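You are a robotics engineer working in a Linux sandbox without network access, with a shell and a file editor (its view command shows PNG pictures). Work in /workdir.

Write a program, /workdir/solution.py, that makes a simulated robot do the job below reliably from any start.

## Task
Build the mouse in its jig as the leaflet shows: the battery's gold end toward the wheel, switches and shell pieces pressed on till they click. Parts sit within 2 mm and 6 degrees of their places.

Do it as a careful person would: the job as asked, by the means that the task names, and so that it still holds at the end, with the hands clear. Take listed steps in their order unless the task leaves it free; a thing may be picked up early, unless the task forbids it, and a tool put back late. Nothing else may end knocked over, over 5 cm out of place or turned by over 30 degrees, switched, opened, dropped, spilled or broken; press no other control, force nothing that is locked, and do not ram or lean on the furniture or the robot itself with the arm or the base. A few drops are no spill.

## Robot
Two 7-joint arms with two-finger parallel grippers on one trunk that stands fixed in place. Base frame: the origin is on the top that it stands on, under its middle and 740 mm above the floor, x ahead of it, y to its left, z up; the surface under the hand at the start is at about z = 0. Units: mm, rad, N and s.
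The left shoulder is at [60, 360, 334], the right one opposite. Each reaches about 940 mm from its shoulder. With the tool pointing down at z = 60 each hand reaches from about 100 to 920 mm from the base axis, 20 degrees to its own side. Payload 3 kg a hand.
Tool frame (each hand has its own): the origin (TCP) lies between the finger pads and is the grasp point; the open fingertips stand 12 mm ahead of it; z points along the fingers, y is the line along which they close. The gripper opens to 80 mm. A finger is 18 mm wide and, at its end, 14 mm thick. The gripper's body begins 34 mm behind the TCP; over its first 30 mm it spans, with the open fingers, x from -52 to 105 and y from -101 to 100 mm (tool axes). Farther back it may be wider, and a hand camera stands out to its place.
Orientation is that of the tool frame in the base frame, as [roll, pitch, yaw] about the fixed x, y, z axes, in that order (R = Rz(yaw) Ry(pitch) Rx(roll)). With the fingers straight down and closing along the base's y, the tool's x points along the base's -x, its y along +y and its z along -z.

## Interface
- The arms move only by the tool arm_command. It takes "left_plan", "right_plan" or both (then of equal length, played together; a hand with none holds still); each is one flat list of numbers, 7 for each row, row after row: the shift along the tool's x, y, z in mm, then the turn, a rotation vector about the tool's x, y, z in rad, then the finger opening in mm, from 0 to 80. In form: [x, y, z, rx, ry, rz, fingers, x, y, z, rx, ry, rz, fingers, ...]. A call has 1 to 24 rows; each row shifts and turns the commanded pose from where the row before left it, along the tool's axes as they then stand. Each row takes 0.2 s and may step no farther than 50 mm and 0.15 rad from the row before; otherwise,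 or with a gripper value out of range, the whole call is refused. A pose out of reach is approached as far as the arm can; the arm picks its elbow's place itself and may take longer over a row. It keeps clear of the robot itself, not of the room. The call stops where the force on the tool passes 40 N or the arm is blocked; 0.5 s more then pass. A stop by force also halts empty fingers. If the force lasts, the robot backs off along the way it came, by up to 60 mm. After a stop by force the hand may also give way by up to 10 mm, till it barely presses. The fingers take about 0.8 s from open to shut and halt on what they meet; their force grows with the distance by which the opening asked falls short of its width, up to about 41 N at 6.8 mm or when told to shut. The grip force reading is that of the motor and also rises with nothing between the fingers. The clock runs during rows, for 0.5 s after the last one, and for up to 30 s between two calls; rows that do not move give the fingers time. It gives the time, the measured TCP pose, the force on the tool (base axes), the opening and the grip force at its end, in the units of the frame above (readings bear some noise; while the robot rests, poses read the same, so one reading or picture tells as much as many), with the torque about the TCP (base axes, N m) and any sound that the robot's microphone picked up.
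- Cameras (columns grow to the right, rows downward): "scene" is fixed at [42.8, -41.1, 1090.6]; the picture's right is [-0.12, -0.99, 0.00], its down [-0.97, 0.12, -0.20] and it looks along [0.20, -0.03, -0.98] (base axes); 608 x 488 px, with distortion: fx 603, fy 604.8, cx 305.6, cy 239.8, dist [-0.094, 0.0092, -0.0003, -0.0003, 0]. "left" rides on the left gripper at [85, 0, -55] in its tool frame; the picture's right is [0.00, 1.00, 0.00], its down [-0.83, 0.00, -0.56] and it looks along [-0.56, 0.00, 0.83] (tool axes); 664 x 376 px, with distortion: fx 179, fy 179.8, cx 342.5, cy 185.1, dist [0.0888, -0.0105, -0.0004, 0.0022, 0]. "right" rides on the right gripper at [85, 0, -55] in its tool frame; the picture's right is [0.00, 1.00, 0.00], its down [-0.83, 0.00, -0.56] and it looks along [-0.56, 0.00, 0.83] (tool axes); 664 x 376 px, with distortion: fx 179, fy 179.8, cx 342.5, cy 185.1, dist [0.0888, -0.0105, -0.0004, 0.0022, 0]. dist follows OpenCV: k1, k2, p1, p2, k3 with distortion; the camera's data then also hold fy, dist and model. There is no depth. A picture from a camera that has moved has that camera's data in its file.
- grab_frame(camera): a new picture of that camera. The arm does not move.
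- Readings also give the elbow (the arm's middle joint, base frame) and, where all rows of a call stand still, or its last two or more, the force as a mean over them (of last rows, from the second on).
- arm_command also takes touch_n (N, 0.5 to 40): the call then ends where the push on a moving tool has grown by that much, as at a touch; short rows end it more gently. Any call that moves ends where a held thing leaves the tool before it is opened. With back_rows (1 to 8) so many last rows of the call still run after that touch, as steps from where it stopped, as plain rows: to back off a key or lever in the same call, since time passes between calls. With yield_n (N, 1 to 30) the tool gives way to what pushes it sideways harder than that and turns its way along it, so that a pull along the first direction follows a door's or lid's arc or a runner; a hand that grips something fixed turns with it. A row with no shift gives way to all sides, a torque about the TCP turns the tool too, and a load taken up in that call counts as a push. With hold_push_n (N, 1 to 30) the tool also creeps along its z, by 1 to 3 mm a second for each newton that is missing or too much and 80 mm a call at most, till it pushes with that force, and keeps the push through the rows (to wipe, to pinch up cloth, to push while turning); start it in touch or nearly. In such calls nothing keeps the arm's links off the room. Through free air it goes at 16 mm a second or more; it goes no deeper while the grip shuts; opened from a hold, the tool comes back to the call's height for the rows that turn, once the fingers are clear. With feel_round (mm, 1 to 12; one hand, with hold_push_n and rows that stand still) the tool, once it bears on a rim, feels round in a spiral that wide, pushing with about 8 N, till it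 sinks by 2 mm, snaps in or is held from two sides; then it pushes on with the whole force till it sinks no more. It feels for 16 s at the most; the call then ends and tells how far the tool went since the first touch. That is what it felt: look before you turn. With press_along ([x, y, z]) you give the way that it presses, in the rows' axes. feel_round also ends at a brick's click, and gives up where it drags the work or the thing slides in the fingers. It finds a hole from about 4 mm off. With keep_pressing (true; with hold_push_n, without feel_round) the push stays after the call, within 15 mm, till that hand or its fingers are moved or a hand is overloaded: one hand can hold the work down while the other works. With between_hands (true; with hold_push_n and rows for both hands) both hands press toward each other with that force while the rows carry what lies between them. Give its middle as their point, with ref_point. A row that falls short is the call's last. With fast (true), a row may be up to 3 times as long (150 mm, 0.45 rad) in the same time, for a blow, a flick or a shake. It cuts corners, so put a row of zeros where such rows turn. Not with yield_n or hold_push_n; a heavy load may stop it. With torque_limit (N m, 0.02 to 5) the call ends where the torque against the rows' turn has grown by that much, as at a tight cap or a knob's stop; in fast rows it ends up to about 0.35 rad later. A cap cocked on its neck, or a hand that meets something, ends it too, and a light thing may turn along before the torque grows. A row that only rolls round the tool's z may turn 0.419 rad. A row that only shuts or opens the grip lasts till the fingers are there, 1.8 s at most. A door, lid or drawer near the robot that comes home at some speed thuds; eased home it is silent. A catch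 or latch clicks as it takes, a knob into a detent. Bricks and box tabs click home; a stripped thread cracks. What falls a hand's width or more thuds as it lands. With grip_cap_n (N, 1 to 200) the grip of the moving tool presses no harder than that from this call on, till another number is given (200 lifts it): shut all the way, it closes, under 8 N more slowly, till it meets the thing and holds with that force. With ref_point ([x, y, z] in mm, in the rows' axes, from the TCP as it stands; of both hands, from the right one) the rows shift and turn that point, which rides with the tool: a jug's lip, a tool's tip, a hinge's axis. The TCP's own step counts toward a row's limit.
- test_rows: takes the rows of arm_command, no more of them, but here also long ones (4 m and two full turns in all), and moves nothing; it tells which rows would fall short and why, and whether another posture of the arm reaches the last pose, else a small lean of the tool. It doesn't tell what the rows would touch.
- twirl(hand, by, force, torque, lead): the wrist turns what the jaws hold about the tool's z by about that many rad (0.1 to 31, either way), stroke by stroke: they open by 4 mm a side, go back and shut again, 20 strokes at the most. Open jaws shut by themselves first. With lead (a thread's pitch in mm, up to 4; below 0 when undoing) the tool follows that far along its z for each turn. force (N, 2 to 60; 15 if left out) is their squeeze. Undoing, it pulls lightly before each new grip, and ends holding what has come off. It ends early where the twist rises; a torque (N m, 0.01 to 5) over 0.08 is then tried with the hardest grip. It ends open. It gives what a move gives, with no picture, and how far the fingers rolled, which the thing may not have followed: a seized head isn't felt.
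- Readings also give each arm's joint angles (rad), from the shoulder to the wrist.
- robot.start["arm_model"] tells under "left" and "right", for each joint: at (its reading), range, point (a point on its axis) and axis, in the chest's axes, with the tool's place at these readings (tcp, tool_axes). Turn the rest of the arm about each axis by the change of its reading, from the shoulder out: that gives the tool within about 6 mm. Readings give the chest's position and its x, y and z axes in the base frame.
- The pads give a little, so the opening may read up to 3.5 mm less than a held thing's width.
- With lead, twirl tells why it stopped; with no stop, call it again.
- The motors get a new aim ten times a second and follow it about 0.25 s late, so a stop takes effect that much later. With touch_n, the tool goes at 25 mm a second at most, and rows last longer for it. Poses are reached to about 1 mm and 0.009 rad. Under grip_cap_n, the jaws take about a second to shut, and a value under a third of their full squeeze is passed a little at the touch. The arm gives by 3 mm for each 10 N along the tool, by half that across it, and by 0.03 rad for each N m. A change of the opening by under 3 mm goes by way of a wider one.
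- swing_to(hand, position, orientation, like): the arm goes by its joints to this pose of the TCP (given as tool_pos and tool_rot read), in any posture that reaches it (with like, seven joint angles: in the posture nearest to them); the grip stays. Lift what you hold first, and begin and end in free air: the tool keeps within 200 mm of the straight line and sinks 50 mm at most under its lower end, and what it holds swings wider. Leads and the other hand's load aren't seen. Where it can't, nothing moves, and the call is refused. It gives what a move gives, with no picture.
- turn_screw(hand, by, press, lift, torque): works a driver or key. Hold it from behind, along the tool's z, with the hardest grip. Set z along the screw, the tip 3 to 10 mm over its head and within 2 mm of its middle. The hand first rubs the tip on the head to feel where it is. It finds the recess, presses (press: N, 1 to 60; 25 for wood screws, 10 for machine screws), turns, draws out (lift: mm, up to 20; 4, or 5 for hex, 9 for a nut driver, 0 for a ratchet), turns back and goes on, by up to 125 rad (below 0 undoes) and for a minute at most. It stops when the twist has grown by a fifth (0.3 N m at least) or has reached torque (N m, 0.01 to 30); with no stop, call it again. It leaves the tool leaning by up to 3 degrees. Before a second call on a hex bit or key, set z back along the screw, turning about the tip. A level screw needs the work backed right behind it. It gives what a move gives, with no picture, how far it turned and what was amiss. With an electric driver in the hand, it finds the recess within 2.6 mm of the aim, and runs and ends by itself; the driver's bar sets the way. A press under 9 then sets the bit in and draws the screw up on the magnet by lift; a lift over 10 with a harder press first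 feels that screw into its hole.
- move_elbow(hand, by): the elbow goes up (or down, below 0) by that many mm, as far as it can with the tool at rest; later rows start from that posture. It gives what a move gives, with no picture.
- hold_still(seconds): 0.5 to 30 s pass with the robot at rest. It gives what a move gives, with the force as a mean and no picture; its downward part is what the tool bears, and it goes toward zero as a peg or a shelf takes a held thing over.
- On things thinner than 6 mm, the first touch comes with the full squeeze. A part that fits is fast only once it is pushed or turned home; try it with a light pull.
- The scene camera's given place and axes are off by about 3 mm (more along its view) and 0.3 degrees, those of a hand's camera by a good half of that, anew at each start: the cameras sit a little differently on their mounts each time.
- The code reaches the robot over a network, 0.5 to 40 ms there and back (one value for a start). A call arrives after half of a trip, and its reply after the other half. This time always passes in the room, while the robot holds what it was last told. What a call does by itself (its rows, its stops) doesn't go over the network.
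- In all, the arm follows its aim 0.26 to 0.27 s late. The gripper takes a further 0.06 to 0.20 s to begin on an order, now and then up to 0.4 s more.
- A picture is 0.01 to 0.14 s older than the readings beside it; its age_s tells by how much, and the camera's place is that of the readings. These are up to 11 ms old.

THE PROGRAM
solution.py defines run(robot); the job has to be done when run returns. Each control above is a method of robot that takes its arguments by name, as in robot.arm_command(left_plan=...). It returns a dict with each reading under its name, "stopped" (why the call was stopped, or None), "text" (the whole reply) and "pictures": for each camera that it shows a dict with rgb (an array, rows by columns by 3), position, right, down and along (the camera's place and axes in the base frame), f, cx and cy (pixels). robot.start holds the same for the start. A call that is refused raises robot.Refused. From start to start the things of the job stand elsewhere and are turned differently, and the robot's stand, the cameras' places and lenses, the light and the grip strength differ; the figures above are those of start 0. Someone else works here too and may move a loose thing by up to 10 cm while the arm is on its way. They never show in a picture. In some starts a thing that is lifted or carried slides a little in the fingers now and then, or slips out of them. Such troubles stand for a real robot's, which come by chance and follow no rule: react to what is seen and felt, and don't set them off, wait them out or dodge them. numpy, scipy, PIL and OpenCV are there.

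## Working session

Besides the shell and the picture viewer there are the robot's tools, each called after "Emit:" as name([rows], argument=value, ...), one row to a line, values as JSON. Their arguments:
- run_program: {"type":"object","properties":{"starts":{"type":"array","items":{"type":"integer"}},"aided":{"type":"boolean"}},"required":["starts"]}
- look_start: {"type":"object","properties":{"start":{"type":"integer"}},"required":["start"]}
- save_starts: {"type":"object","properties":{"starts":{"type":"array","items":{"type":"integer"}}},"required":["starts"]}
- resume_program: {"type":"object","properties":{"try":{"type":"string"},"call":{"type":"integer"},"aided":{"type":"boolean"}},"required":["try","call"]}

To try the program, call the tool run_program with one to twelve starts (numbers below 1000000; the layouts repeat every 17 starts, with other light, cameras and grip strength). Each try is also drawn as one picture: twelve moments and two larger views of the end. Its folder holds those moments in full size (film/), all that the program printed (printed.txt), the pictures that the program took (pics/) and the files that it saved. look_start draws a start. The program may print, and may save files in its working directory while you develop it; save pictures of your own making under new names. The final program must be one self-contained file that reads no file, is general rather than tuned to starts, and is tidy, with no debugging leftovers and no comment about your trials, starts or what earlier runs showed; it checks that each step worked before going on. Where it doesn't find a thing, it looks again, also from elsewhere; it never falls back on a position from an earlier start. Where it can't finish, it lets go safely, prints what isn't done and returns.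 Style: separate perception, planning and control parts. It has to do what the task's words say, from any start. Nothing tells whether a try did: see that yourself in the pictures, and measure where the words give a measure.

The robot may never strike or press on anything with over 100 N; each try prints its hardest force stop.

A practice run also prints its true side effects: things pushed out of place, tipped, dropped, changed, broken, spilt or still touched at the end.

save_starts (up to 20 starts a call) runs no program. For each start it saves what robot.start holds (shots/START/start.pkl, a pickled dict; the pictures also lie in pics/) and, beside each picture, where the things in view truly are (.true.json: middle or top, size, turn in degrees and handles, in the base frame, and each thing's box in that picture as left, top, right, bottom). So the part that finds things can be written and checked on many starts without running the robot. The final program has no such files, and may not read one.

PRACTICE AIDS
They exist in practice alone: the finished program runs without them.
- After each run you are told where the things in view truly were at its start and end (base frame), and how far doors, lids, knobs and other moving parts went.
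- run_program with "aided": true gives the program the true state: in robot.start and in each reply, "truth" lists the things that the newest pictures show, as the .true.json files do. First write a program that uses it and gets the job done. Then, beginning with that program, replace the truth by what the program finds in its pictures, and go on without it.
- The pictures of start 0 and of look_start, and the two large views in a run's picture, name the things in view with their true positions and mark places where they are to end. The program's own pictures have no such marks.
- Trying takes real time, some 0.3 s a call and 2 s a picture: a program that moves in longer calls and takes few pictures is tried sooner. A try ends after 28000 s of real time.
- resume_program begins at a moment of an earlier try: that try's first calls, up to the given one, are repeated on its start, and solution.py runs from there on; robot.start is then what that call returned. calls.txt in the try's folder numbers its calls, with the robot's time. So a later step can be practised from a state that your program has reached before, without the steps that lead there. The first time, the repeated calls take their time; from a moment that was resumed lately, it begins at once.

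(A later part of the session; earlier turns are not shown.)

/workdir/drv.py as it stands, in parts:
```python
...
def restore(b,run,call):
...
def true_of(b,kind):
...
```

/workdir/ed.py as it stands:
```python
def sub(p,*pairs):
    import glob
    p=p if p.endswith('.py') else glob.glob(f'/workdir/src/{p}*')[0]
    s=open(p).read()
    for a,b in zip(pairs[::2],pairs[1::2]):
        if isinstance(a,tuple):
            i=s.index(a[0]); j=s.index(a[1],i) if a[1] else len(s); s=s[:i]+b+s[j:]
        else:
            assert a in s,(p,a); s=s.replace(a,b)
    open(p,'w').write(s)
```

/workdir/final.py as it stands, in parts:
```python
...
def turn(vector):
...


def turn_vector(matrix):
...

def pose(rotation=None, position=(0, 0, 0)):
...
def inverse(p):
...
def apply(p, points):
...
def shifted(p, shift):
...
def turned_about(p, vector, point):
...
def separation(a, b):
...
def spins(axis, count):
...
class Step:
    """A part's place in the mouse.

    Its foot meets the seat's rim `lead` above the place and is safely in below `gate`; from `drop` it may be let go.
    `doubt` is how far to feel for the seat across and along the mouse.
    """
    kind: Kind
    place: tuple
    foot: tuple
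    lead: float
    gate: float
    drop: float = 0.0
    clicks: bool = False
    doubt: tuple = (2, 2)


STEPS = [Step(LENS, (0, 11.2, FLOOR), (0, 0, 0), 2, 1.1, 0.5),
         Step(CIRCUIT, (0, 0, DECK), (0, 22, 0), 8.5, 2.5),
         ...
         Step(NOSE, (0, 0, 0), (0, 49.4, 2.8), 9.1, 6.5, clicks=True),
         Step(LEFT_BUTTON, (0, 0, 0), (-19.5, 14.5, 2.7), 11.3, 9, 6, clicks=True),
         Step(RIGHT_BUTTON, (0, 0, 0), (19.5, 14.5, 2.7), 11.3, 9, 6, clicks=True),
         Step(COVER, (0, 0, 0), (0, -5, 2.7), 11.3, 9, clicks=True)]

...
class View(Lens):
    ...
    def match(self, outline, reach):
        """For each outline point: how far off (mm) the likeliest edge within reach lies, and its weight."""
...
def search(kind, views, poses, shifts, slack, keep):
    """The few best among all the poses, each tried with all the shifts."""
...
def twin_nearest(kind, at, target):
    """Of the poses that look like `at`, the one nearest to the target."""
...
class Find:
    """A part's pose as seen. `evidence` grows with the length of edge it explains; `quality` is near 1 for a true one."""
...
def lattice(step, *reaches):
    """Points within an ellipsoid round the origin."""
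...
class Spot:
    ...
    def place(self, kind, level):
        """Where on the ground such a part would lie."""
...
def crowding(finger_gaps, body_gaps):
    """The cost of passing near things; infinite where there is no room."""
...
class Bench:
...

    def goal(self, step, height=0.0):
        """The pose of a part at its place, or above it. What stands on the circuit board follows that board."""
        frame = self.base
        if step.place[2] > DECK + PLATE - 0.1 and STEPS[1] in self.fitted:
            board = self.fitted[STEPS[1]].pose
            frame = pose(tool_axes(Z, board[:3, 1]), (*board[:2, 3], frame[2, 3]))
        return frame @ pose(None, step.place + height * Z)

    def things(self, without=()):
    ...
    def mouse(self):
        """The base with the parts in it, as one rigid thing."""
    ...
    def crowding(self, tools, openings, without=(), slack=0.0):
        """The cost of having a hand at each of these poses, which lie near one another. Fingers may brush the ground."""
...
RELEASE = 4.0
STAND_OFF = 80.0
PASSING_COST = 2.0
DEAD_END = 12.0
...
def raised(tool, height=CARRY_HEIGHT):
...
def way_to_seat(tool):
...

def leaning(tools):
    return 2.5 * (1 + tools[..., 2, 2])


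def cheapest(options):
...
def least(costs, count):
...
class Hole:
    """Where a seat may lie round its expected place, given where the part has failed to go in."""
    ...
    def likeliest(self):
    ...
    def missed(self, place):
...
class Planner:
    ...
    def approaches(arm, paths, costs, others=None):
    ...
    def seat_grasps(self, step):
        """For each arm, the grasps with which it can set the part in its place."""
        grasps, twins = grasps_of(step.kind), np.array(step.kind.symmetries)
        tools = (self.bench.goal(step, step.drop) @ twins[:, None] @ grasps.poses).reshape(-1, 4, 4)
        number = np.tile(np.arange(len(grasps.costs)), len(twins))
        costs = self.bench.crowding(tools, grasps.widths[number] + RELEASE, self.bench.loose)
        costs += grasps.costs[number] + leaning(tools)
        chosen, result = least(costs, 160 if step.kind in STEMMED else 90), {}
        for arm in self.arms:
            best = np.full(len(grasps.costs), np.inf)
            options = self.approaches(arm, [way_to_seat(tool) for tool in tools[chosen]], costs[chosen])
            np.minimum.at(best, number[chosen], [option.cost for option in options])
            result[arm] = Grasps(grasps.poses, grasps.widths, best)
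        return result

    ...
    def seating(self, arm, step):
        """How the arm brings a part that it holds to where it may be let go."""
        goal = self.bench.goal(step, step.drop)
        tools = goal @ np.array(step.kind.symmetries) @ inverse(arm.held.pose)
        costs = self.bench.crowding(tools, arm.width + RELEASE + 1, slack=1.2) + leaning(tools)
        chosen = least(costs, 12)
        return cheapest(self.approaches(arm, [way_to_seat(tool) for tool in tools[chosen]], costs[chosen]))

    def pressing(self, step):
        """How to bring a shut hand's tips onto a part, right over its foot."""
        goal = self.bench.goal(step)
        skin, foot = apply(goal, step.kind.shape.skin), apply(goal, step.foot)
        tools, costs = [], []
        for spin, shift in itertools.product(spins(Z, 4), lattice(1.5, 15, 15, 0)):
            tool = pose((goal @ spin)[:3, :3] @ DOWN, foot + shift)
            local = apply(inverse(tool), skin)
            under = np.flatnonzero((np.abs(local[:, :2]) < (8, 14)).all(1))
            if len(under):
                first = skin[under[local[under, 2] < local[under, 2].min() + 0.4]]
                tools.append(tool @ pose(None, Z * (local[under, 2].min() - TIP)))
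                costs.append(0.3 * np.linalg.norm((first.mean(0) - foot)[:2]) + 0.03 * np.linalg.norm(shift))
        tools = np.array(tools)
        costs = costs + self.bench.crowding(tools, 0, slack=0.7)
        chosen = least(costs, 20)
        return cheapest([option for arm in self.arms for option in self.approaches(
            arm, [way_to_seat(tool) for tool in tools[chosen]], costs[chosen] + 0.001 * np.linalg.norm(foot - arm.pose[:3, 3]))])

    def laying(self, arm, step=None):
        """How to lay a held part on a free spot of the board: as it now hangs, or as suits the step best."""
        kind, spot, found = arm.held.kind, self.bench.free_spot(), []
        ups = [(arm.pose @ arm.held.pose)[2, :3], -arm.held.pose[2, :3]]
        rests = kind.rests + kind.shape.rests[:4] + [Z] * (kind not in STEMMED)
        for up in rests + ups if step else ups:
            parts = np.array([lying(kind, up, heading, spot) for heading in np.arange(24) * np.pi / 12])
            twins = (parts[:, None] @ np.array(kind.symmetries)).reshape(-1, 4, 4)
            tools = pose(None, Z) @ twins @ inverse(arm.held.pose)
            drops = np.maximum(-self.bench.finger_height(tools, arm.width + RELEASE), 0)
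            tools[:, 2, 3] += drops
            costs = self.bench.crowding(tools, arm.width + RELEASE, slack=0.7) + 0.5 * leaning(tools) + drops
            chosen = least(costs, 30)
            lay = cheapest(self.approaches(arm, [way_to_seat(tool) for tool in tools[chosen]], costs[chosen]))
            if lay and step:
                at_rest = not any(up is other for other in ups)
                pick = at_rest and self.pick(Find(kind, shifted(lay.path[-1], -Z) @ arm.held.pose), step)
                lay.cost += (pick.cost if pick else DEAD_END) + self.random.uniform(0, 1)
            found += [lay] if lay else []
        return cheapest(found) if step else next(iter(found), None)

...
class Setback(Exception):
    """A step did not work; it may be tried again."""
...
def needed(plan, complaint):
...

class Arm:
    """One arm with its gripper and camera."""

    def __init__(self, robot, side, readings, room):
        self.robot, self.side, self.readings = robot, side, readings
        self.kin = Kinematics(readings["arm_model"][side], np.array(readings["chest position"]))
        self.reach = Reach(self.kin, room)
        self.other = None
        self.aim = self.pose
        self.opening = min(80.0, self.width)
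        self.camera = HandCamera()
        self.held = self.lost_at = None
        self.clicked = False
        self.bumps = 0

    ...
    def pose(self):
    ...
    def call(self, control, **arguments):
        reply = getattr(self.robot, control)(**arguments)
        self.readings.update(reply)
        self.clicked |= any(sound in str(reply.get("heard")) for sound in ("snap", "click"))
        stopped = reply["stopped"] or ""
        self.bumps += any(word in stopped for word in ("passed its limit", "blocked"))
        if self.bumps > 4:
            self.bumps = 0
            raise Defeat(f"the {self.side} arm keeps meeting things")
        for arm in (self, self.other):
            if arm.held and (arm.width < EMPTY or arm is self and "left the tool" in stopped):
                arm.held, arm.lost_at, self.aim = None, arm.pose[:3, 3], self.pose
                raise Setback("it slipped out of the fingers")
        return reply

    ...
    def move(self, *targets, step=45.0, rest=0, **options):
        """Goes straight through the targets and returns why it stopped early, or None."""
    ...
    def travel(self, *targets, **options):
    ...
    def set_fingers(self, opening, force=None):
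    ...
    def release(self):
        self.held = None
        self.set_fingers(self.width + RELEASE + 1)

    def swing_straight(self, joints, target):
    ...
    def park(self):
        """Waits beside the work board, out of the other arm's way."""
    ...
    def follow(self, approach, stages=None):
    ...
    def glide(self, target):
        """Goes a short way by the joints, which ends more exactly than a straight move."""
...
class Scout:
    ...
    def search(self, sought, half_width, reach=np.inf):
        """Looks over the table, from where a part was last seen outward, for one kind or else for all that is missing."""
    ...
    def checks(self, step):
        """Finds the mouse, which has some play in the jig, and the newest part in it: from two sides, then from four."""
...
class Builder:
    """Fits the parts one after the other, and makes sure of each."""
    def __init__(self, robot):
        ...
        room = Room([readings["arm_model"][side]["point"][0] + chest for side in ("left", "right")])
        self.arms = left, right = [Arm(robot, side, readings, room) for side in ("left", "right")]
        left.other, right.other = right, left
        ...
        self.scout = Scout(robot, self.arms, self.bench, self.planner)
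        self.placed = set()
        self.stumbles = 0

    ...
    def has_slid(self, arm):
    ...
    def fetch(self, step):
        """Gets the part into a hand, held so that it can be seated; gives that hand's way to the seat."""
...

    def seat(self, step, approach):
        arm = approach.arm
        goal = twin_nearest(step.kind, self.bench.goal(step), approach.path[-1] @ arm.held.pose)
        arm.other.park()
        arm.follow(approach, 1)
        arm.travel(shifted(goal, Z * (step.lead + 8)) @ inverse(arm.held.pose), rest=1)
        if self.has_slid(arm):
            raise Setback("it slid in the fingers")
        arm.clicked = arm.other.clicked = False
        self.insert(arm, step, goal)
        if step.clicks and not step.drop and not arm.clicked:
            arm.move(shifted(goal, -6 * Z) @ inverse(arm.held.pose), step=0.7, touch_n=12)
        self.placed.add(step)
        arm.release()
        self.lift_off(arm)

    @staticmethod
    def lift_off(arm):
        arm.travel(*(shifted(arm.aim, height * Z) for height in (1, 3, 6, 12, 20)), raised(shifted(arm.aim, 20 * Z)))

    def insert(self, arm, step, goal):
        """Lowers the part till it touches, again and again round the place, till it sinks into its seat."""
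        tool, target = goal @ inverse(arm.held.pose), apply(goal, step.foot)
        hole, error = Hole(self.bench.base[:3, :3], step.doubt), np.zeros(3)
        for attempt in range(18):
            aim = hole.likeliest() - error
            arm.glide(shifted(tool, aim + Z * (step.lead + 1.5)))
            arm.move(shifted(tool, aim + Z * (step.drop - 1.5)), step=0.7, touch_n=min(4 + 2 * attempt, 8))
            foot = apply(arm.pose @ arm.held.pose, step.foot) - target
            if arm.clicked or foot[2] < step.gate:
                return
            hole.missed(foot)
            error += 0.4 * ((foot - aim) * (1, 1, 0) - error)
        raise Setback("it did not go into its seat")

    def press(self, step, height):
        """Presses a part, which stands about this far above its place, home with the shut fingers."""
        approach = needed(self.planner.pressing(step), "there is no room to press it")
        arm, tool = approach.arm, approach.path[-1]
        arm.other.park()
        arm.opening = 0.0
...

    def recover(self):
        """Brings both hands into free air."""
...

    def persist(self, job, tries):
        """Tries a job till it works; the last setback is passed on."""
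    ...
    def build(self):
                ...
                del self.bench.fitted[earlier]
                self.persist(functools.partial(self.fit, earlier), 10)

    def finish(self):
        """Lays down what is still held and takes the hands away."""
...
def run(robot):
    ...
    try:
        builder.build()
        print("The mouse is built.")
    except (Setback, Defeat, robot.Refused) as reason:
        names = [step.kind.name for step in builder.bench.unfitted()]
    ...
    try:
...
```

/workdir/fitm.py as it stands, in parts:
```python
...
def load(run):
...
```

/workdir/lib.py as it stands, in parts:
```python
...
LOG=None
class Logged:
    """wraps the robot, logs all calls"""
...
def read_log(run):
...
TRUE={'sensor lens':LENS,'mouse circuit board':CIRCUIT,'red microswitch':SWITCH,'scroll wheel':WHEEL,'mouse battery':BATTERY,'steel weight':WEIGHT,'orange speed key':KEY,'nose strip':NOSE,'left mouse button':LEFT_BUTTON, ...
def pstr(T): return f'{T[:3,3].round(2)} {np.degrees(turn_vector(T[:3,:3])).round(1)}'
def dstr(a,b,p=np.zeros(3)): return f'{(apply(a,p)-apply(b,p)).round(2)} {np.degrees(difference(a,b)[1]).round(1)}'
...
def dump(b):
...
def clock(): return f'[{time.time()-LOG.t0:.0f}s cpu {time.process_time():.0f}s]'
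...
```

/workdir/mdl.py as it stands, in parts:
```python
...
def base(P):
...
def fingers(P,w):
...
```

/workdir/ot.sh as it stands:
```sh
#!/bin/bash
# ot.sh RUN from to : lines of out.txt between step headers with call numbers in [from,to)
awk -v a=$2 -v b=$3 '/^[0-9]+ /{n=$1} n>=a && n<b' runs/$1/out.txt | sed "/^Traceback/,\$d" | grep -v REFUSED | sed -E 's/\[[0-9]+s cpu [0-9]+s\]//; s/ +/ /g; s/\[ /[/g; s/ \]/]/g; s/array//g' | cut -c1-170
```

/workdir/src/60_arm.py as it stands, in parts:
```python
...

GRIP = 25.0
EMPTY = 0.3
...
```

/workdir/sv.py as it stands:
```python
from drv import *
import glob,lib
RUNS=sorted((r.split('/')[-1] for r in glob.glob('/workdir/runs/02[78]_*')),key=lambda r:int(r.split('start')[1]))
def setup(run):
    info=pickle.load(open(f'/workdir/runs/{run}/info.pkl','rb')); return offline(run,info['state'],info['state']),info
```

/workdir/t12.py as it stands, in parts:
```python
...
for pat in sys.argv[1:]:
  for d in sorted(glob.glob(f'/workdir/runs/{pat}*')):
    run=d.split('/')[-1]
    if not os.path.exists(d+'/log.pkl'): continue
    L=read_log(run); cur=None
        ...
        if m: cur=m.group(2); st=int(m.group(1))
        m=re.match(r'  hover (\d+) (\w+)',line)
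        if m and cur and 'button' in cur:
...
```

```bash
cd /workdir && cat > t13.py <<'E'
from drv import *
import glob,re
for pat in sys.argv[2:]:
  for d in sorted(glob.glob(f'/workdir/runs/{pat}*')):
    run=d.split('/')[-1]
    if not os.path.exists(d+'/log.pkl'): continue
    L=read_log(run); cur=None; o=None
    for line in open(d+'/out.txt'):
        m=re.match(r'(\d+) (\w+( \w+)?)',line)
        if m: cur=m.group(2); st=int(m.group(1))
        if not cur or sys.argv[1] not in cur: continue
        m=re.match(r'  hover (\d+) (\w+)',line)
        if m:
            n=int(m.group(1)); T=L[n][2].get('truth') or []
            s=pickle.load(open(f'{d}/state_{st}.pkl','rb'))
            B=[t for t in T if 'base' in t['name']]; P=[t for t in T if t['name'] in TRUE and TRUE[t['name']].name==cur]
            if not(B and P): continue
            B,P=B[0],P[0]
            o=f"{run} {cur[:5]} {n} yaw {P['yaw']-B['yaw']:.0f} tilt {P.get('tilt')} base est err {np.degrees(turn_vector(s['base'][:3,:3])[2])-B['yaw']:.1f} pokes"
        m=re.match(r'   poke \[(.*?)\]',line)
        if m and o: o+=' ('+' '.join(f'{float(x):.1f}' for x in m.group(1).split())+')'
        m=re.search(r'placed (.*)',line)
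        if m and o: print(o,'->',re.sub(' +',' ',m.group(1))); o=None
E
python t13.py button 030 032 033; python lg.py 033_start72 738 750; ./ot.sh 033_start72 710 800; cat runs/033_start72/calls.txt | sed -n 744,747p | cut -c1-200
```

```text
030_start42 left  602 yaw -1 tilt 2 base est err -0.0 pokes (-0.1 0.6 10.7) (-0.3 0.2 9.6) (-0.1 0.1 8.5) -> [0.08 0.39 0.83] [-2.1 -0.5 0. ] 0.91 true [ 0.6 -0.5 -0.7] yaw -90.0 tilt 2
030_start42 right 699 yaw 1 tilt 0 base est err 0.1 pokes (-0.1 0.2 4.4) -> [0.41 0.51 1.12] [-1.7 1.1 -0.9] 0.87 true [ 0.2 0.7 -0.9] yaw -90.0 tilt 3
030_start48 left  683 yaw -1 tilt 0 base est err 0.2 pokes (0.2 -0.0 10.0) (0.1 0.1 3.8) -> [0.33 1.28 1.52] [-0.4 1.5 -0.7] 1.06 true [-1.1 0.6 -1.3] yaw -90.0 tilt 2
030_start48 right 759 yaw 0 tilt 3 base est err -0.3 pokes (0.0 0.3 5.1) -> [0.44 0.86 2.16] [-0.5 -0.4 -0.8] 0.95 true [-0. 0.3 -1.9] yaw -90.0 tilt 3
032_start58 left  930 yaw 0 tilt 0 base est err -0.3 pokes (-0.2 0.0 6.0) -> [0.51 1.43 3.18] [ 1.8 0.4 -0.2] 0.88 true [-0.3 0.1 -2.9] yaw -90.0 tilt 2
032_start58 right 1008 yaw -1 tilt 0 base est err -0.7 pokes (-0.1 0.8 5.3) -> [0.85 0.97 1.94] [ 0. -0.3 -0.6] 1.02 true [-0.1 0.1 -1.7] yaw -91.0 tilt 3
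032_start60 left  713 yaw 0 tilt 0 base est err -0.3 pokes (0.1 0.3 5.1) -> [0.9 1.82 2.48] [ 4.2 -1.4 -2.3] 0.67 true [-1.8 0.6 -2.3] yaw -91.0 tilt 2
032_start65 left  609 yaw 0 tilt 1 base est err -0.7 pokes (-0.1 0.0 5.0) -> [-1.1 0.99 3. ] [ 3.5 -2.4 -0.2] 0.82 true [-0.1 0.3 -1.8] yaw -90.0 tilt 4
032_start65 right 680 yaw -1 tilt 2 base est err -0.7 pokes (0.5 0.3 4.8) -> [0.23 1.31 1.54] [-1.7 0.4 0.3] 1.06 true [-0.4 -0.6 -1.3] yaw -90.0 tilt 3
033_start66 left  564 yaw -1 tilt 1 base est err 0.0 pokes (0.2 -0.2 9.4) (0.1 0.3 5.2) -> [0.16 1.18 1.42] [-0.2 1.8 -1.4] 0.83 true [-0.6 0.7 -0.2] yaw -90.0 tilt 3
033_start66 right 753 yaw -1 tilt 0 base est err 0.1 pokes (-0.1 -0.9 4.8) -> [0.61 0.78 1.77] [-0.1 0.5 0. ] 1.03 true [-0.4 0.4 -1.6] yaw -90.0 tilt 3
033_start67 left  547 yaw 0 tilt 1 base est err -0.3 pokes (0.3 0.4 5.1) -> [0.33 0.24 0.92] [-1.8 1.4 -0.2] 1.01 true [-0.6 -0.2 -0.7] yaw -90.0 tilt 2
033_start67 right 619 yaw 0 tilt 1 base est err 0.3 pokes (-0.2 0.2 6.4) -> [0.02 0.8 2.12] [-0.9 0.8 -0.5] 1.01 true [-0.3 0.4 -1.9] yaw -91.0 tilt 2
033_start68 left  506 yaw -1 tilt 2 base est err 0.4 pokes (0.1 0.4 10.8) (-0.2 0.5 7.3) -> [-0.12 0.72 1.28] [-1.6 0.8 0.8] 0.84 true [ 0.4 0.3 -1.1] yaw -91.0 tilt 2
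033_start68 right 601 yaw 0 tilt 0 base est err -0.5 pokes (0.3 0.6 10.9) (0.8 -0.4 11.2) (-0.1 1.8 6.6) -> [0.16 1.51 2.02] [ 1.3 -0.8 -0.4] 0.94 true [-0.6 0.2 -1.8] yaw -92.0 tilt 2
033_start69 left  773 yaw 3 tilt 0 base est err 2.2 pokes (-0.1 -0.1 4.3) -> [0.34 0.61 1.09] [-0.6 2.1 0. ] 0.99 true [-0.2 -0.2 -0.9] yaw -91.0 tilt 2
033_start69 right 850 yaw 0 tilt 1 base est err 0.2 pokes (-0.0 -0.0 5.3) -> [0.92 0.36 1.12] [-2.3 -1.8 0.1] 0.91 true [-0.3 0. -0.9] yaw -91.0 tilt 3
033_start71 left  634 yaw -3 tilt 1 base est err 0.3 pokes (-0.4 1.1 10.6) (0.6 -0.4 10.2) (0.2 0.3 10.2) (0.6 -0.0 6.3) -> [0.42 0.36 0.92] [-1.6 1. -0.2] 1.04 true [-0.3 0.1 0.2] yaw -91.0 tilt 2
033_start71 right 711 yaw 0 tilt 1 base est err 0.3 pokes (-1.0 0.4 4.2) -> [0.36 0.28 0.44] [-2.4 -0.2 -0.1] 0.91 true [-0.1 0. -0.3] yaw -90.0 tilt 2
033_start72 left  562 yaw 0 tilt 1 base est err -0.1 pokes (0.2 0.3 4.6) -> [0.31 0.61 0.94] [-1.7 1. -0.4] 0.93 true [-0.1 0.4 0.2] yaw -89.0 tilt 2
033_start72 right 691 yaw -2 tilt 1 base est err -0.4 pokes (-0.3 0.2 9.5) (0.2 0.0 5.0) -> [0.52 0.55 0.87] [-2.2 -0.3 -0.9] 0.8 true [ 0.3 0.3 -0.7] yaw -91.0 tilt 2
033_start73 left  565 yaw 2 tilt 1 base est err 0.3 pokes (-0.3 0.4 10.4) (-0.2 -0.0 10.5) (-0.4 0.1 10.0) (-0.1 0.6 10.3) (1.3 -0.2 11.0) (0.2 -0.3 10.2) (1.4 -0.5 10.9) (-0.2 0.3 9.5) (0.2 0.3 9.8) (-0.1 -0.5 9.5) (0.5 -0.1 10.0) (0.6 0.1 9.7) (-0.5 0.1 8.9) -> [-3.58 1.62 2.23] [-11.3 0.5 -0. ] 0.63 true [ 0.9 -1.8 1. ] yaw -91.0 tilt 11
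033_start73 right 665 yaw 0 tilt 1 base est err -0.1 pokes (-0.3 0.4 4.6) -> [0.07 0.48 1.33] [-0. -0.1 0. ] 0.82 true [ 0.2 0.3 -1.1] yaw -91.0 tilt 2
033_start79 left  757 yaw 0 tilt 3 base est err 0.1 pokes (-0.6 0.4 6.6) -> [0.24 1.29 2.34] [1.6 2. 0. ] 0.93 true [-1.4 0.1 -2.1] yaw -90.0 tilt 2
738 arm r 1308s (388.0 -249.4 96.4) z(-0.18 0.65 -0.74) y(0.33 0.75 0.58) F(-0 0 0) w 14.2   
740 arm r 1308s (403.5 -299.6 155.2) z(-0.17 0.65 -0.74) y(0.34 0.75 0.58) F(-1 -1 -0) w 14.2   
741 swi r 1311s (380.2 -470.0 470.4) z(0.01 -0.00 -1.00) y(-0.00 1.00 -0.00) F(0 -0 0) w 14.2   
742 swi l 1316s (275.4 -101.7 134.2) z(-0.36 -0.31 -0.88) y(0.78 0.43 -0.46) F(-0 0 -1) w 55.0   
743 swi l 1319s (247.3 -84.6 110.4) z(-0.09 0.02 -1.00) y(0.03 -1.00 -0.02) F(-0 0 0) w 55.0   
744 arm l 1320s (247.4 -85.0 52.7) z(-0.09 0.02 -1.00) y(0.02 -1.00 -0.02) F(-1 1 5) w 55.0   
746 arm l 1321s (245.8 -84.4 109.6) z(-0.09 0.02 -1.00) y(0.02 -1.00 -0.02) F(0 -0 -0) w 55.0   pop
748 swi l 1324s (371.3 -191.0 158.3) z(-0.19 -0.43 -0.88) y(0.65 -0.73 0.21) F(-0 0 -2) w 55.0   
749 swi r 1327s (312.9 -347.1 181.7) z(-0.05 0.98 -0.19) y(0.26 -0.17 -0.95) F(0 -0 -0) w 14.2   
750 arm r 1328s (307.9 -267.3 166.2) z(-0.05 0.98 -0.19) y(0.26 -0.17 -0.95) F(-0 -1 0) w 14.2   
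712 palm cover 
 review 718 [0.31 0.47 0.25] [-0.1 0.2 -0.2] 1.15
 again 0.74 0.4 cost 0.8
 grasp left [-0.16 -0.26 0.52] [-0.2 -0.1 0.1] width 55.5 of 55.5 [-0.3 0.6 -0.4] 0
 held 3 [-0.19 -0.1 -0.5] [-1.3 -1. 0.2] 135 0.62 55.0
 hover 744 left [0.08 -3.06 21.36] [125.1 125.5 -6.9]
 held 1 [1.18 -0.06 2.06] [3.4 -0.7 -1.4] 60 0.24 55.0
!! 745 it slid in the fingers 
746 palm cover 
 held 3 [0.06 -0.24 3.25] [1.6 0.4 0.2] 164 0.75 55.0
 hover 761 left [0.16 -2.8 24.44] [123.8 124.8 -5.7]
 held 1 [0.49 0.15 0.78] [-0.1 -1.7 0.] 102 0.4 55.0
 poke [0.34 0.23 10.41] False 55.0
 poke [-0.4 0.15 2.71] False 55.0
 push [0.14 -0.04 2.29] [-0.1 -0.3 -0.1] False
 base 774 [-0.58 1.26 -0.04] [-0. 0. 0.4] 1.62 placed [-0.87 -0.4 0.28] [1.5 -1.7 0.5] 0.7 true [-0.1 -1.3 0.4] yaw -89.0 tilt 0
 press [0.56 -0.7 -0.92] [-0.2 0.1 0.] True [0. -5. 51.95]
 base 783 [-0.06 0.88 -0.03] [-0. 0. 0.4] 1.73 placed [0.02 0.18 -0.86] [-0.2 1.6 -0.2] 0.64 true [-0.4 0.1 0.6] yaw -89.0 tilt 0
The mouse is built.
785 
744 1319.9 s arm_command
745 1319.9 s grab_frame
746 1321.4 s arm_command
747 1321.4 s grab_frame
```

```bash
cd /workdir && python t13.py cover 030 032 033 | cut -c1-230;  python t13.py nose 032 033 | cut -c1-200; python t13.py key 032 033 | cut -c1-200; ./ot.sh 033_start73 470 600 | head -12; for r in 66 67 68 69 71 73; do n=$(grep hover runs/033_start$r/out.txt | tail -1 | awk '{print $2}'); python lg.py 033_start$r $n $((n+2)) | sed -E 's/z\(.*F/F/'; done
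```

```text
030_start42 palm  761 yaw 0 tilt 3 base est err 0.8 pokes (-0.3 0.2 8.8) -> [ 0.11 -0.2 0.11] [-1.2 1. -0.2] 0.88 true [-0.5 0.2 0.6] yaw -89.0 tilt 0
030_start48 palm  801 yaw 1 tilt 2 base est err 0.4 pokes (0.3 -0.3 2.2) -> [-0.19 -0.1 -0.66] [-0.3 1. -0.4] 0.79 true [-0.2 0.1 0.4] yaw -89.0 tilt 0
032_start58 palm  1053 yaw 2 tilt 1 base est err 0.7 pokes (0.3 0.1 9.7) (0.1 0.2 9.9) (0.5 0.1 9.7) (-0.1 -0.1 9.8) (-0.2 -0.1 10.1) (-0.2 -0.1 9.8) (-0.0 0.2 9.9) (0.0 -0.1 10.1) (-0.6 -0.3 10.2) (-0.4 -0.2 10.1) (-0.3 -0.2 10.2
032_start65 palm  813 yaw 0 tilt 1 base est err -0.2 pokes (-0.2 0.4 -0.4) -> [-1.69 0.68 -1.07] [ 2.5 -8.4 -2.5] 0.66 true [ 0.2 -2.4 0.9] yaw -90.0 tilt 0
033_start66 palm  806 yaw 1 tilt 2 base est err 0.8 pokes (0.1 0.4 6.9) -> [-0.07 -0.19 0.09] [ 1.9 3.4 -0.1] 0.83 true [0.4 0.8 0.7] yaw -90.0 tilt 0
033_start67 palm  670 yaw -1 tilt 1 base est err -0.4 pokes (0.0 0.1 6.2) -> [ 1.04 -0.34 0.3 ] [ 0.9 7.4 -0.3] 0.82 true [0.2 1. 0.5] yaw -91.0 tilt 0
033_start68 palm  649 yaw 0 tilt 0 base est err -0.3 pokes (0.2 0.2 3.9) -> [ 1.18 -1.38 0.37] [1.8 3.8 2.7] 0.76 true [0.3 0.7 0.4] yaw -91.0 tilt 0
033_start69 palm  901 yaw 0 tilt 1 base est err 0.1 pokes (0.3 0.2 2.5) -> [-0.2 -0.27 0.19] [0.4 0.3 0.3] 1.04 true [ 0.2 -0.4 0.5] yaw -90.0 tilt 0
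033_start71 palm  894 yaw 0 tilt 1 base est err 0.4 pokes (0.4 0.1 -0.6) -> [ 1.08 -1.07 -0.59] [1.9 2.7 2.2] 0.66 true [0.3 1.1 0.3] yaw -90.0 tilt 0
033_start72 palm  761 yaw 0 tilt 0 base est err 0.0 pokes (0.3 0.2 10.4) (-0.4 0.1 2.7) -> [-0.87 -0.4 0.28] [ 1.5 -1.7 0.5] 0.7 true [-0.1 -1.3 0.4] yaw -89.0 tilt 0
033_start73 palm  707 yaw 0 tilt 1 base est err 0.7 pokes (0.1 -0.4 3.7) -> [ 1.55 -0.15 -0.92] [2.1 9.9 2.2] 0.55 true [-0.4 1.8 0.7] yaw -91.0 tilt 0
032_start58 nose  866 yaw -2 tilt 1 base est err -0.4 pokes (0.1 0.3 0.4) -> [ 0.13 0.35 -0.14] [ 3.2 -3.1 -1.2] 0.79 true [-0.6 -0.1 0.3] yaw -92.0 tilt 0
032_start59 nose  769 yaw -1 tilt 0 base est err -0.3 pokes (-0.2 0.3 0.3) -> [ 0.29 -0.88 -0.39] [-3.6 0.9 -1. ] 0.88 true [1.7 0.4 0.5] yaw -93.0 tilt 0
032_start60 nose  533 yaw 0 tilt 0 base est err -0.3 pokes (-0.0 0.5 -0.2) -> [0.35 0.02 0.33] [ 2.6 -1.7 0.5] 0.77 true [ 0.3 0.3 -0.2] yaw -90.0 tilt 0
032_start63 nose  538 yaw 0 tilt 0 base est err -0.3 pokes (-0.1 0.3 0.0) -> [-0.03 -0.13 0.38] [ 2.5 2.9 -4. ] 1.04 true [-0.2 -0.2 -0.3] yaw -89.0 tilt 0
032_start64 nose  589 yaw 0 tilt 0 base est err 0.2 pokes (0.2 0.7 0.2) -> [0.21 0.63 0.44] [2.6 0.8 1.6] 1.01 true [-0.1 -0.1 -0.4] yaw -90.0 tilt 0
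032_start65 nose  543 yaw 0 tilt 1 base est err -0.0 pokes (0.1 0.2 0.0) -> [-0.37 0.34 0.75] [ 0.7 -1.6 1. ] 1.19 true [ 0.3 0.1 -0.6] yaw -90.0 tilt 0
033_start66 nose  500 yaw 1 tilt 3 base est err -0.2 pokes (0.3 -0.2 0.1) -> [0.37 1.03 0.22] [ 5.2 -1.6 2.2] 0.86 true [-0.4 -0.3 -0.1] yaw -89.0 tilt 0
033_start67 nose  483 yaw -2 tilt 1 base est err -0.2 pokes (-0.2 -0.3 0.2) -> [-0.03 0.08 0.18] [ 2.5 0.3 -1.3] 1.01 true [-0.4 -0.5 -0.1] yaw -92.0 tilt 0
033_start68 nose  437 yaw 1 tilt 2 base est err -0.0 pokes (0.4 0.2 0.1) -> [-0.15 0.75 0.46] [4.5 0. 0.7] 1.05 true [-0.9 0.1 -0.3] yaw -89.0 tilt 0
033_start69 nose  552 yaw 2 tilt 1 base est err 0.0 pokes (-0.5 0.1 0.0) -> [-0.07 0.6 0.82] [ 4.4 -2. 3.2] 0.9 true [-0.9 0.4 -0.7] yaw -88.0 tilt 0
033_start71 nose  489 yaw 0 tilt 0 base est err 0.1 pokes (0.1 0.5 0.2) -> [0.24 0.35 0.1 ] [ 2.8 0. -0.4] 1.02 true [ 0.4 -0.1 -0. ] yaw -90.0 tilt 0
033_start72 nose  498 yaw -1 tilt 2 base est err -0.4 pokes (-0.0 0.3 0.3) -> [ 1.16 -1.42 0.05] [-7.1 -7.9 5.9] 0.95 true [1.1 1.6 0.1] yaw -90.0 tilt 0
033_start73 nose  464 yaw -2 tilt 3 base est err 0.4 pokes (0.3 -0.1 -0.0) -> [-0.2 -1.15 0.07] [-4.1 1.1 -1.8] 0.71 true [ 1.8 -0.6 0. ] yaw -94.0 tilt 0
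033_start79 nose  631 yaw 0 tilt 1 base est err 0.1 pokes (-0.2 -0.8 0.2) -> [0.08 0.04 0.55] [ 2.1 0. -1.1] 0.66 true [-0. -0. -0.4] yaw -90.0 tilt 0
032_start58 speed 755 yaw 1 tilt 6 base est err -0.7 pokes (-1.4 0.4 -0.9) -> [ 0.21 -0.3 -0.39] [ 5.6 -1.1 0.3] 0.99 true [-0.5 -0.2 -0.2] yaw -90.0 tilt 5
032_start59 speed 707 yaw 0 tilt 1 base est err -0.3 pokes (0.3 0.2 -0.0) -> [-0.11 -0.1 0.03] [ 0. -0.5 0.3] 1.06 true [-0.1 -0.4 0.4] yaw -92.0 tilt 0
032_start60 speed 458 yaw 0 tilt 0 base est err 0.1 pokes (-0.1 0.4 -0.3) -> [-0.65 0.34 -0.06] [0.4 0.7 0.8] 0.99 true [-0. -0.8 0.4] yaw -91.0 tilt 0
032_start63 speed 391 yaw -1 tilt 1 base est err -0.0 pokes (-0.2 1.1 -0.3) -> [-0.62 0.1 0.14] [-0.2 0. 0.1] 1.0 true [ 0.1 -0.4 0.2] yaw -90.0 tilt 0
032_start64 speed 525 yaw 0 tilt 0 base est err 0.1 pokes (0.3 0.1 -0.3) -> [ 0.27 -0.16 -0.08] [ 0.1 -0.3 0.7] 1.01 true [-0.2 -0.2 0.5] yaw -90.0 tilt 0
032_start65 speed 464 yaw 0 tilt 1 base est err -0.1 pokes (-0.0 -0.1 0.1) -> [ 0.3 -0.35 -0.05] [-0.8 -0.2 0.1] 1.01 true [0.1 0.4 0.5] yaw -90.0 tilt 0
033_start66 speed 430 yaw 0 tilt 1 base est err -0.2 pokes (-0.4 0.2 -0.5) -> [ 0.11 -0.23 -0.36] [0.9 1.9 0.2] 0.91 true [-0.4 0.2 0.7] yaw -90.0 tilt 0
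033_start67 speed 421 yaw 0 tilt 1 base est err -0.3 pokes (-0.1 -0.3 -0.2) -> [0.02 0.3 0.06] [1.1 0.1 0.3] 1.02 true [-0.2 -0.2 0.3] yaw -90.0 tilt 0
033_start68 speed 374 yaw 0 tilt 0 base est err 0.2 pokes (0.3 -0.3 0.1) -> [ 0.22 -0.05 0.02] [ 0.8 -0.3 1.8] 1.05 true [0.1 0.4 0.4] yaw -90.0 tilt 0
033_start69 speed 489 yaw 2 tilt 1 base est err -0.1 pokes (0.5 -0.1 0.3) -> [-0.58 0.19 0.2 ] [-0.1 3.4 1.9] 1.04 true [-0.4 -0.1 0.2] yaw -88.0 tilt 0
033_start71 speed 427 yaw 0 tilt 0 base est err -0.1 pokes (-0.8 -0.2 -0.2) -> [-0.45 -0.07 0.07] [ 0.5 -0.2 0.3] 1.09 true [-0.1 0.5 0.3] yaw -90.0 tilt 0
033_start72 speed 432 yaw 0 tilt 1 base est err 0.2 pokes (-0.6 0.6 -0.1) -> [-0.26 0.05 -0.08] [0.4 1.3 1.7] 0.99 true [-0.3 -0.3 0.5] yaw -90.0 tilt 0
033_start73 speed 391 yaw 0 tilt 0 base est err 0.7 pokes (0.2 0.2 -0.1) -> [-0.1 -0.07 0.02] [ 0.1 0.6 -0.7] 0.92 true [-0.2 -0.5 0.4] yaw -92.0 tilt 0
033_start74 speed 327 yaw 0 tilt 1 base est err -0.5 pokes (0.2 -0.2 0.2) -> [-0.21 -0.34 0.17] [-0.2 3.2 -0.7] 1.1 true [-0.3 -0.1 0.3] yaw -89.0 tilt 0
033_start79 speed 542 yaw 1 tilt 1 base est err -0.0 pokes (-0.3 -0.3 -0.4) -> [-0.33 -0.14 0.19] [ 0.9 -0.1 1.3] 1.09 true [-0.5 -0. 0.2] yaw -89.0 tilt 0
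474 left button 
 review 480 [-1.19 -0.56 -0.89] [0.5 0.2 1.6] 0.66
 again 0.12 1.35 cost 3.9
!! 484 it is no longer where it was seen 
484 left button 
 review 489 [1.64 0.43 0.63] [0.2 0.2 -2.1] 0.59
 again 0.33 1.22 cost 3.3
 grasp left [0.72 -3.34 1.19] [-0.3 -0.1 -0.2] width 0.0 of 56.0 [0.5 -9. 3.] 0
!! 498 the fingers missed it 
498 left button 
 review 503 [3.46 -3.78 0.04] [0. -0. 5.5] -0.29
 examined 511 [372. 132. 25.] 993 2 False ('left button', ([372.7, 128.9, 20.]), 0.99)
806 arm r 1436s (245.0 -33.6 51.6) F(-0 -0 0) w 55.3   
808 swi r 1436s (246.4 -34.6 45.3) F(-0 0 -0) w 55.3   
670 arm r 1120s (297.3 15.3 50.7) F(0 1 -0) w 55.3   
672 swi r 1121s (297.8 14.8 44.6) F(-1 -0 -0) w 55.3   
649 arm r 1143s (243.3 -88.1 50.1) F(-0 -0 -1) w 54.9   
651 swi r 1144s (243.4 -86.3 44.9) F(0 0 -1) w 54.9   
901 arm r 1552s (297.5 16.0 51.9) F(0 1 1) w 55.3   
903 swi r 1553s (297.6 15.7 45.2) F(0 1 -0) w 55.3   
894 arm r 1450s (296.4 -84.5 57.0) F(0 -0 1) w 55.2   
896 swi r 1451s (297.3 -84.1 51.8) F(0 -0 1) w 55.2   
707 arm r 1192s (296.6 -34.9 51.1) F(0 -0 0) w 55.4   
709 swi r 1193s (296.9 -35.0 44.7) F(1 1 0) w 55.4   
```

```bash
cd /workdir && cp -r src src_old2 && cat > e.py <<'E'
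from ed import sub
sub('15','''    `doubt` is how far to feel for the seat across and along the mouse.
''','''    `doubt` is how far to feel for the seat across and along the mouse. To spare its neighbours, it is brought
    down `berth` behind its place and goes in turned by `cant`.
''','''    doubt: tuple = (2, 2)
''','''    doubt: tuple = (2, 2)
    berth: float = 0.0
    cant: tuple = (0, 0, 0)
''','(-19.5, 14.5, 2.7), 11.3, 9, 6, clicks=True','(-19.5, 14.5, 2.7), 11.3, 8.6, 8, clicks=True, cant=(0.09, 0, 0.02)',
'(19.5, 14.5, 2.7), 11.3, 9, 6, clicks=True','(19.5, 14.5, 2.7), 11.3, 8.6, 8, clicks=True, cant=(0.09, 0, -0.02)',
'11.3, 9, clicks=True)]','11.3, 9, clicks=True, berth=3)]')
sub('42','''    def goal(self, step, height=0.0):
        """The pose of a part at its place, or above it. What''','''    def goal(self, step):
        """The pose of a part at its place. What''','''        return frame @ pose(None, step.place + height * Z)
''','''        return frame @ pose(None, step.place)

    def entry(self, step, height):
        """The pose of a part on its way in, this far above its place."""
        return shifted(self.goal(step) @ turned_about(np.eye(4), step.cant, step.foot), height * Z)
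''')
sub('44','self.bench.goal(step, step.drop) @ twins','self.bench.entry(step, step.drop) @ twins',
'''        costs += grasps.costs[number] + leaning(tools)
''','''        free = np.isfinite(costs)
        costs[free] += self.bench.crowding(tools[free], grasps.widths[number[free]] - SQUEEZE, self.bench.loose)
        costs += grasps.costs[number] + leaning(tools)
''','STAND_OFF = 80.0\n','SQUEEZE = 1.5\nSTAND_OFF = 80.0\n',
('        goal = self.bench.goal(step, step.drop)\n        tools = goal','        chosen = least(costs, 12)'),
'''        tools = self.bench.entry(step, step.drop) @ np.array(step.kind.symmetries) @ inverse(arm.held.pose)
        costs = leaning(tools) + sum(self.bench.crowding(tools, arm.width + wider, slack=1.2) for wider in (0, RELEASE + 1))
''',
('    def pressing(self, step):','    def laying('),'''    def pressing(self, step):
        """How to bring a shut hand's tips onto a part, right over its foot: flat, or else with one corner."""
        goal, part = self.bench.goal(step), self.bench.fitted.get(step)
        skin, foot = apply(goal, step.kind.shape.skin), apply(goal, step.foot)
        tools, costs = map(np.array, zip(*flat_presses(skin, foot, goal[:3, :3]), *corner_presses(skin, foot)))
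        costs += self.bench.crowding(tools, 0, [part], slack=0 if part else 0.7)
        chosen = least(costs, 20)
        return cheapest([option for arm in self.arms for option in self.approaches(
            arm, [way_to_seat(tool) for tool in tools[chosen]], costs[chosen] + 0.001 * np.linalg.norm(foot - arm.pose[:3, 3]))])

''',
'def leaning(tools):','''def flat_presses(skin, foot, axes):
    """Tool poses in which the ends of the shut fingers lie on a part, each with a cost."""
    for spin, shift in itertools.product(spins(Z, 4), lattice(1.5, 15, 15, 0)):
        tool = pose(axes @ spin[:3, :3] @ DOWN, foot + shift)
        local = apply(inverse(tool), skin)
        under = np.flatnonzero((np.abs(local[:, :2]) < (8, 14)).all(1))
        if len(under):
            first = skin[under[local[under, 2] < local[under, 2].min() + 0.4]]
            cost = 0.3 * np.linalg.norm((first.mean(0) - foot)[:2]) + 0.03 * np.linalg.norm(shift)
            yield tool @ pose(None, Z * (local[under, 2].min() - TIP)), cost


def corner_presses(skin, foot):
    """Tool poses in which one corner of the shut fingers stands on a part, each with a cost."""
    spot = skin[(skin[:, 2] - 20 * np.maximum(np.linalg.norm((skin - foot)[:, :2], axis=1), 1)).argmax()]
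    for spin, side in itertools.product(spins(Z, 12), (-1, 1)):
        rotation = spin[:3, :3] @ turn((0.35, 0.35 * side, 0)) @ DOWN
        corners = FINGER_MARKS @ rotation.T
        yield pose(rotation, spot - corners[corners[:, 2].argmin()]), 2.0


def leaning(tools):''')
sub('60','''class Arm:
''','''class Ear:
    """Counts how often a part has snapped home, and how often one has popped off again."""

    def __init__(self):
        self.snaps = self.pops = 0

    def hear(self, sounds):
        self.snaps += sounds.count("snap")
        self.pops += sounds.count("pop")


class Arm:
''','side, readings, room):\n        self.robot, self.side, self.readings = robot, side, readings','side, readings, room, ear):\n        self.robot, self.side, self.readings, self.ear = robot, side, readings, ear',
'        self.clicked = False\n','',
'''        self.clicked |= any(sound in str(reply.get("heard")) for sound in ("snap", "click"))
''','''        self.ear.hear(str(reply.get("heard")))
''',
'''        self.held = None
        self.set_fingers(self.width + RELEASE + 1)
''','''        """Stops pushing, opens a little, and opens further if the fingers have come to straddle something."""
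        self.held = None
        if self.pose[2, 3] > self.aim[2, 3] + 0.4:
            self.move(shifted(self.aim, Z * (self.pose[2, 3] - self.aim[2, 3])))
        self.set_fingers(self.width + RELEASE + 1)
        if self.width > self.opening + 1:
            self.set_fingers(self.width + RELEASE)
''')
sub('62','''        self.arms = left, right = [Arm(robot, side, readings, room) for''','''        self.ear = Ear()
        self.arms = left, right = [Arm(robot, side, readings, room, self.ear) for''',
'        self.placed = set()\n','        self.placed, self.clicked = set(), set()\n',
('    def seat(self, step, approach):','    def recover('),'''    def seat(self, step, approach):
        arm = approach.arm
        goal = twin_nearest(step.kind, self.bench.entry(step, 0), approach.path[-1] @ arm.held.pose)
        arm.other.park()
        arm.follow(approach, 1)
        arm.travel(shifted(goal, self.bench.base[:3, :3] @ (0, -step.berth, step.lead + 8)) @ inverse(arm.held.pose), rest=1)
        print('  hover', LOG.n, arm.side, pstr(inverse(arm.held.pose)))
        if self.has_slid(arm):
            raise Setback("it slid in the fingers")
        snaps = self.ear.snaps
        self.insert(arm, step, goal)
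        if step.clicks and not step.drop and self.ear.snaps == snaps:
            arm.move(shifted(goal, -6 * Z) @ inverse(arm.held.pose), step=0.7, touch_n=PUSH)
            print('   push', dstr(arm.pose @ arm.held.pose, goal, step.foot), vars(self.ear))
        self.placed.add(step)
        arm.release()
        if self.ear.snaps > snaps:
            self.clicked.add(step)
        self.lift_off(arm)

    @staticmethod
    def lift_off(arm):
        arm.travel(*(shifted(arm.aim, height * Z) for height in (1, 3, 6, 12, 20)), raised(shifted(arm.aim, 20 * Z)))

    def insert(self, arm, step, goal):
        """Lowers the part till it touches, again and again round the place, till it sinks into its seat."""
        tool, target = goal @ inverse(arm.held.pose), apply(goal, step.foot)
        hole, error = Hole(self.bench.base[:3, :3], step.doubt), np.zeros(3)
        width, snaps = arm.width, self.ear.snaps
        for attempt in range(18):
            aim = hole.likeliest() - error
            arm.glide(shifted(tool, aim + Z * (step.lead + 1.5)))
            arm.move(shifted(tool, aim + Z * (step.drop - 1.5)), step=0.7, touch_n=min(4 + 2 * attempt, 8))
            foot = apply(arm.pose @ arm.held.pose, step.foot) - target
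            print('   poke', foot @ self.bench.base[:3, :3], *vars(self.ear).values(), arm.width)
            if self.ear.snaps > snaps or foot[2] < step.gate:
                return
            if abs(arm.width - width) > 1.2:
                raise Setback("it turned in the fingers")
            hole.missed(foot)
            error += 0.4 * ((foot - aim) * (1, 1, 0) - error)
        raise Setback("it did not go into its seat")

    def press(self, step, approach, height):
        """Presses a part, which stands about this far above its place, home with the shut fingers."""
        arm, tool, snaps = approach.arm, approach.path[-1], self.ear.snaps
        arm.other.park()
        arm.opening = 0.0
        arm.follow(approach, 1)
        arm.travel(shifted(tool, Z * (height + 16)), rest=2)
        arm.glide(shifted(tool, Z * (height + 8)))
        arm.move(shifted(tool, -6 * Z), step=0.85, touch_n=PUSH if step.clicks else PUSH / 2)
        print('   press', step.kind.name, LOG.n, dstr(arm.pose, tool), vars(self.ear), apply(inverse(self.bench.base), tool[:3, 3]), tool[:3, 2])
        if self.ear.snaps > snaps:
            self.clicked.add(step)
        self.lift_off(arm)

    def unfastened(self):
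        """How many of the parts that had clicked home have come off again."""
        return len(self.clicked) - self.ear.snaps + self.ear.pops

    def refasten(self):
        """Presses the fitted parts, the slender ones first, till all that had come off have clicked again."""
        for step in sorted(reversed(self.bench.fitted), key=lambda step: step.kind not in (NOSE, KEY)):
            approach = step.clicks and self.unfastened() > 0 and self.planner.pressing(step)
            if approach:
                self.press(step, approach, 0)

    def fit(self, step):
        """Puts a part in its place, presses it home if need be, and makes sure that it sits there."""
        print(LOG.n, step.kind.name, dump(self), clock())
        if step not in self.placed:
            self.seat(step, self.fetch(step))
        for pressed in range(3):
            for find in self.scout.checks(step):
                goal = Find(step.kind, self.bench.goal(step))
                offset, angle = np.linalg.norm(find.centre - goal.centre), separation(find.pose, goal.pose)[1]
                if find.quality > 0.3 and (step in self.clicked and offset < 3 if step.clicks else offset < 1.7 and angle < 0.1):
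                    self.bench.fitted[step] = goal if step.clicks else find
                    return
                if step.clicks and find.quality > 0.5:
                    break
            if find.quality < 0.45 or offset > 6 or angle > 0.3 or pressed == 2:
                break
            self.refasten()
            self.press(step, needed(self.planner.pressing(step), "there is no room to press it"), offset)
        self.placed.remove(step)
        self.clicked.discard(step)
        self.scout.last_seen = goal.centre
        raise Setback("it does not sit in its place")

''',
'''                self.persist(functools.partial(self.fit, earlier), 10)
''','''                self.persist(functools.partial(self.fit, earlier), 10)
            self.persist(self.refasten, 3)
''','''        print("The mouse is built.")
''','''        loose = builder.unfastened()
        print(f"All parts are in, but {loose} came off and did not click again." if loose > 0 else "The mouse is built.")
''')
E
python e.py; grep -n "goal(step," src/*.py t2.py sv.py; ls runs/033_start69/state*; tail -3 runs/033_start69/calls.txt
cat > solution.py <<'E'
import sys; sys.path.insert(0,'/workdir')
from drv import *
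def run(robot):
    robot=Logged(robot); robot.start={**pickle.load(open('/workdir/runs/033_start69/start.pkl','rb')),**robot.start}
    b=Builder(robot); restore(b,'033_start69',871)
    b.bench.fitted[STEPS[-1]]=Find(COVER,b.bench.goal(STEPS[-1]))
    for a in b.arms: a.aim=a.pose; a.opening=a.width; a.held=None
    def show():
        robot.grab_frame(camera='right'); robot.grab_frame(camera='scene'); print([true_of(b,k) for k in (KEY,NOSE)])
    del b.bench.fitted[STEPS[-1]]; next(b.scout.checks(STEPS[-1])); b.bench.fitted[STEPS[-1]]=Find(COVER,b.bench.goal(STEPS[-1]))
    b.clicked={s for s in STEPS if s.clicks}; b.ear.snaps=7; b.ear.pops=3
    show(); b.refasten(); [a.park() for a in b.arms]; show()
E
```

```text
runs/033_start69/state_155.pkl
runs/033_start69/state_176.pkl
runs/033_start69/state_197.pkl
runs/033_start69/state_220.pkl
runs/033_start69/state_230.pkl
runs/033_start69/state_258.pkl
runs/033_start69/state_286.pkl
runs/033_start69/state_300.pkl
runs/033_start69/state_326.pkl
runs/033_start69/state_352.pkl
runs/033_start69/state_380.pkl
runs/033_start69/state_473.pkl
runs/033_start69/state_499.pkl
runs/033_start69/state_562.pkl
runs/033_start69/state_607.pkl
runs/033_start69/state_648.pkl
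runs/033_start69/state_658.pkl
runs/033_start69/state_730.pkl
runs/033_start69/state_792.pkl
runs/033_start69/state_815.pkl
runs/033_start69/state_870.pkl
921 1587.3 s grab_frame
922 1589.8 s arm_command
923 1593.2 s swing_to
```

```bash
cd /workdir && sed -i 's/^GRIP = 25.0/GRIP = 25.0\nPUSH = 12.0/' src/60_arm.py && sed -i 's/,871)/,870)/' solution.py
```

```text
(no output)
```

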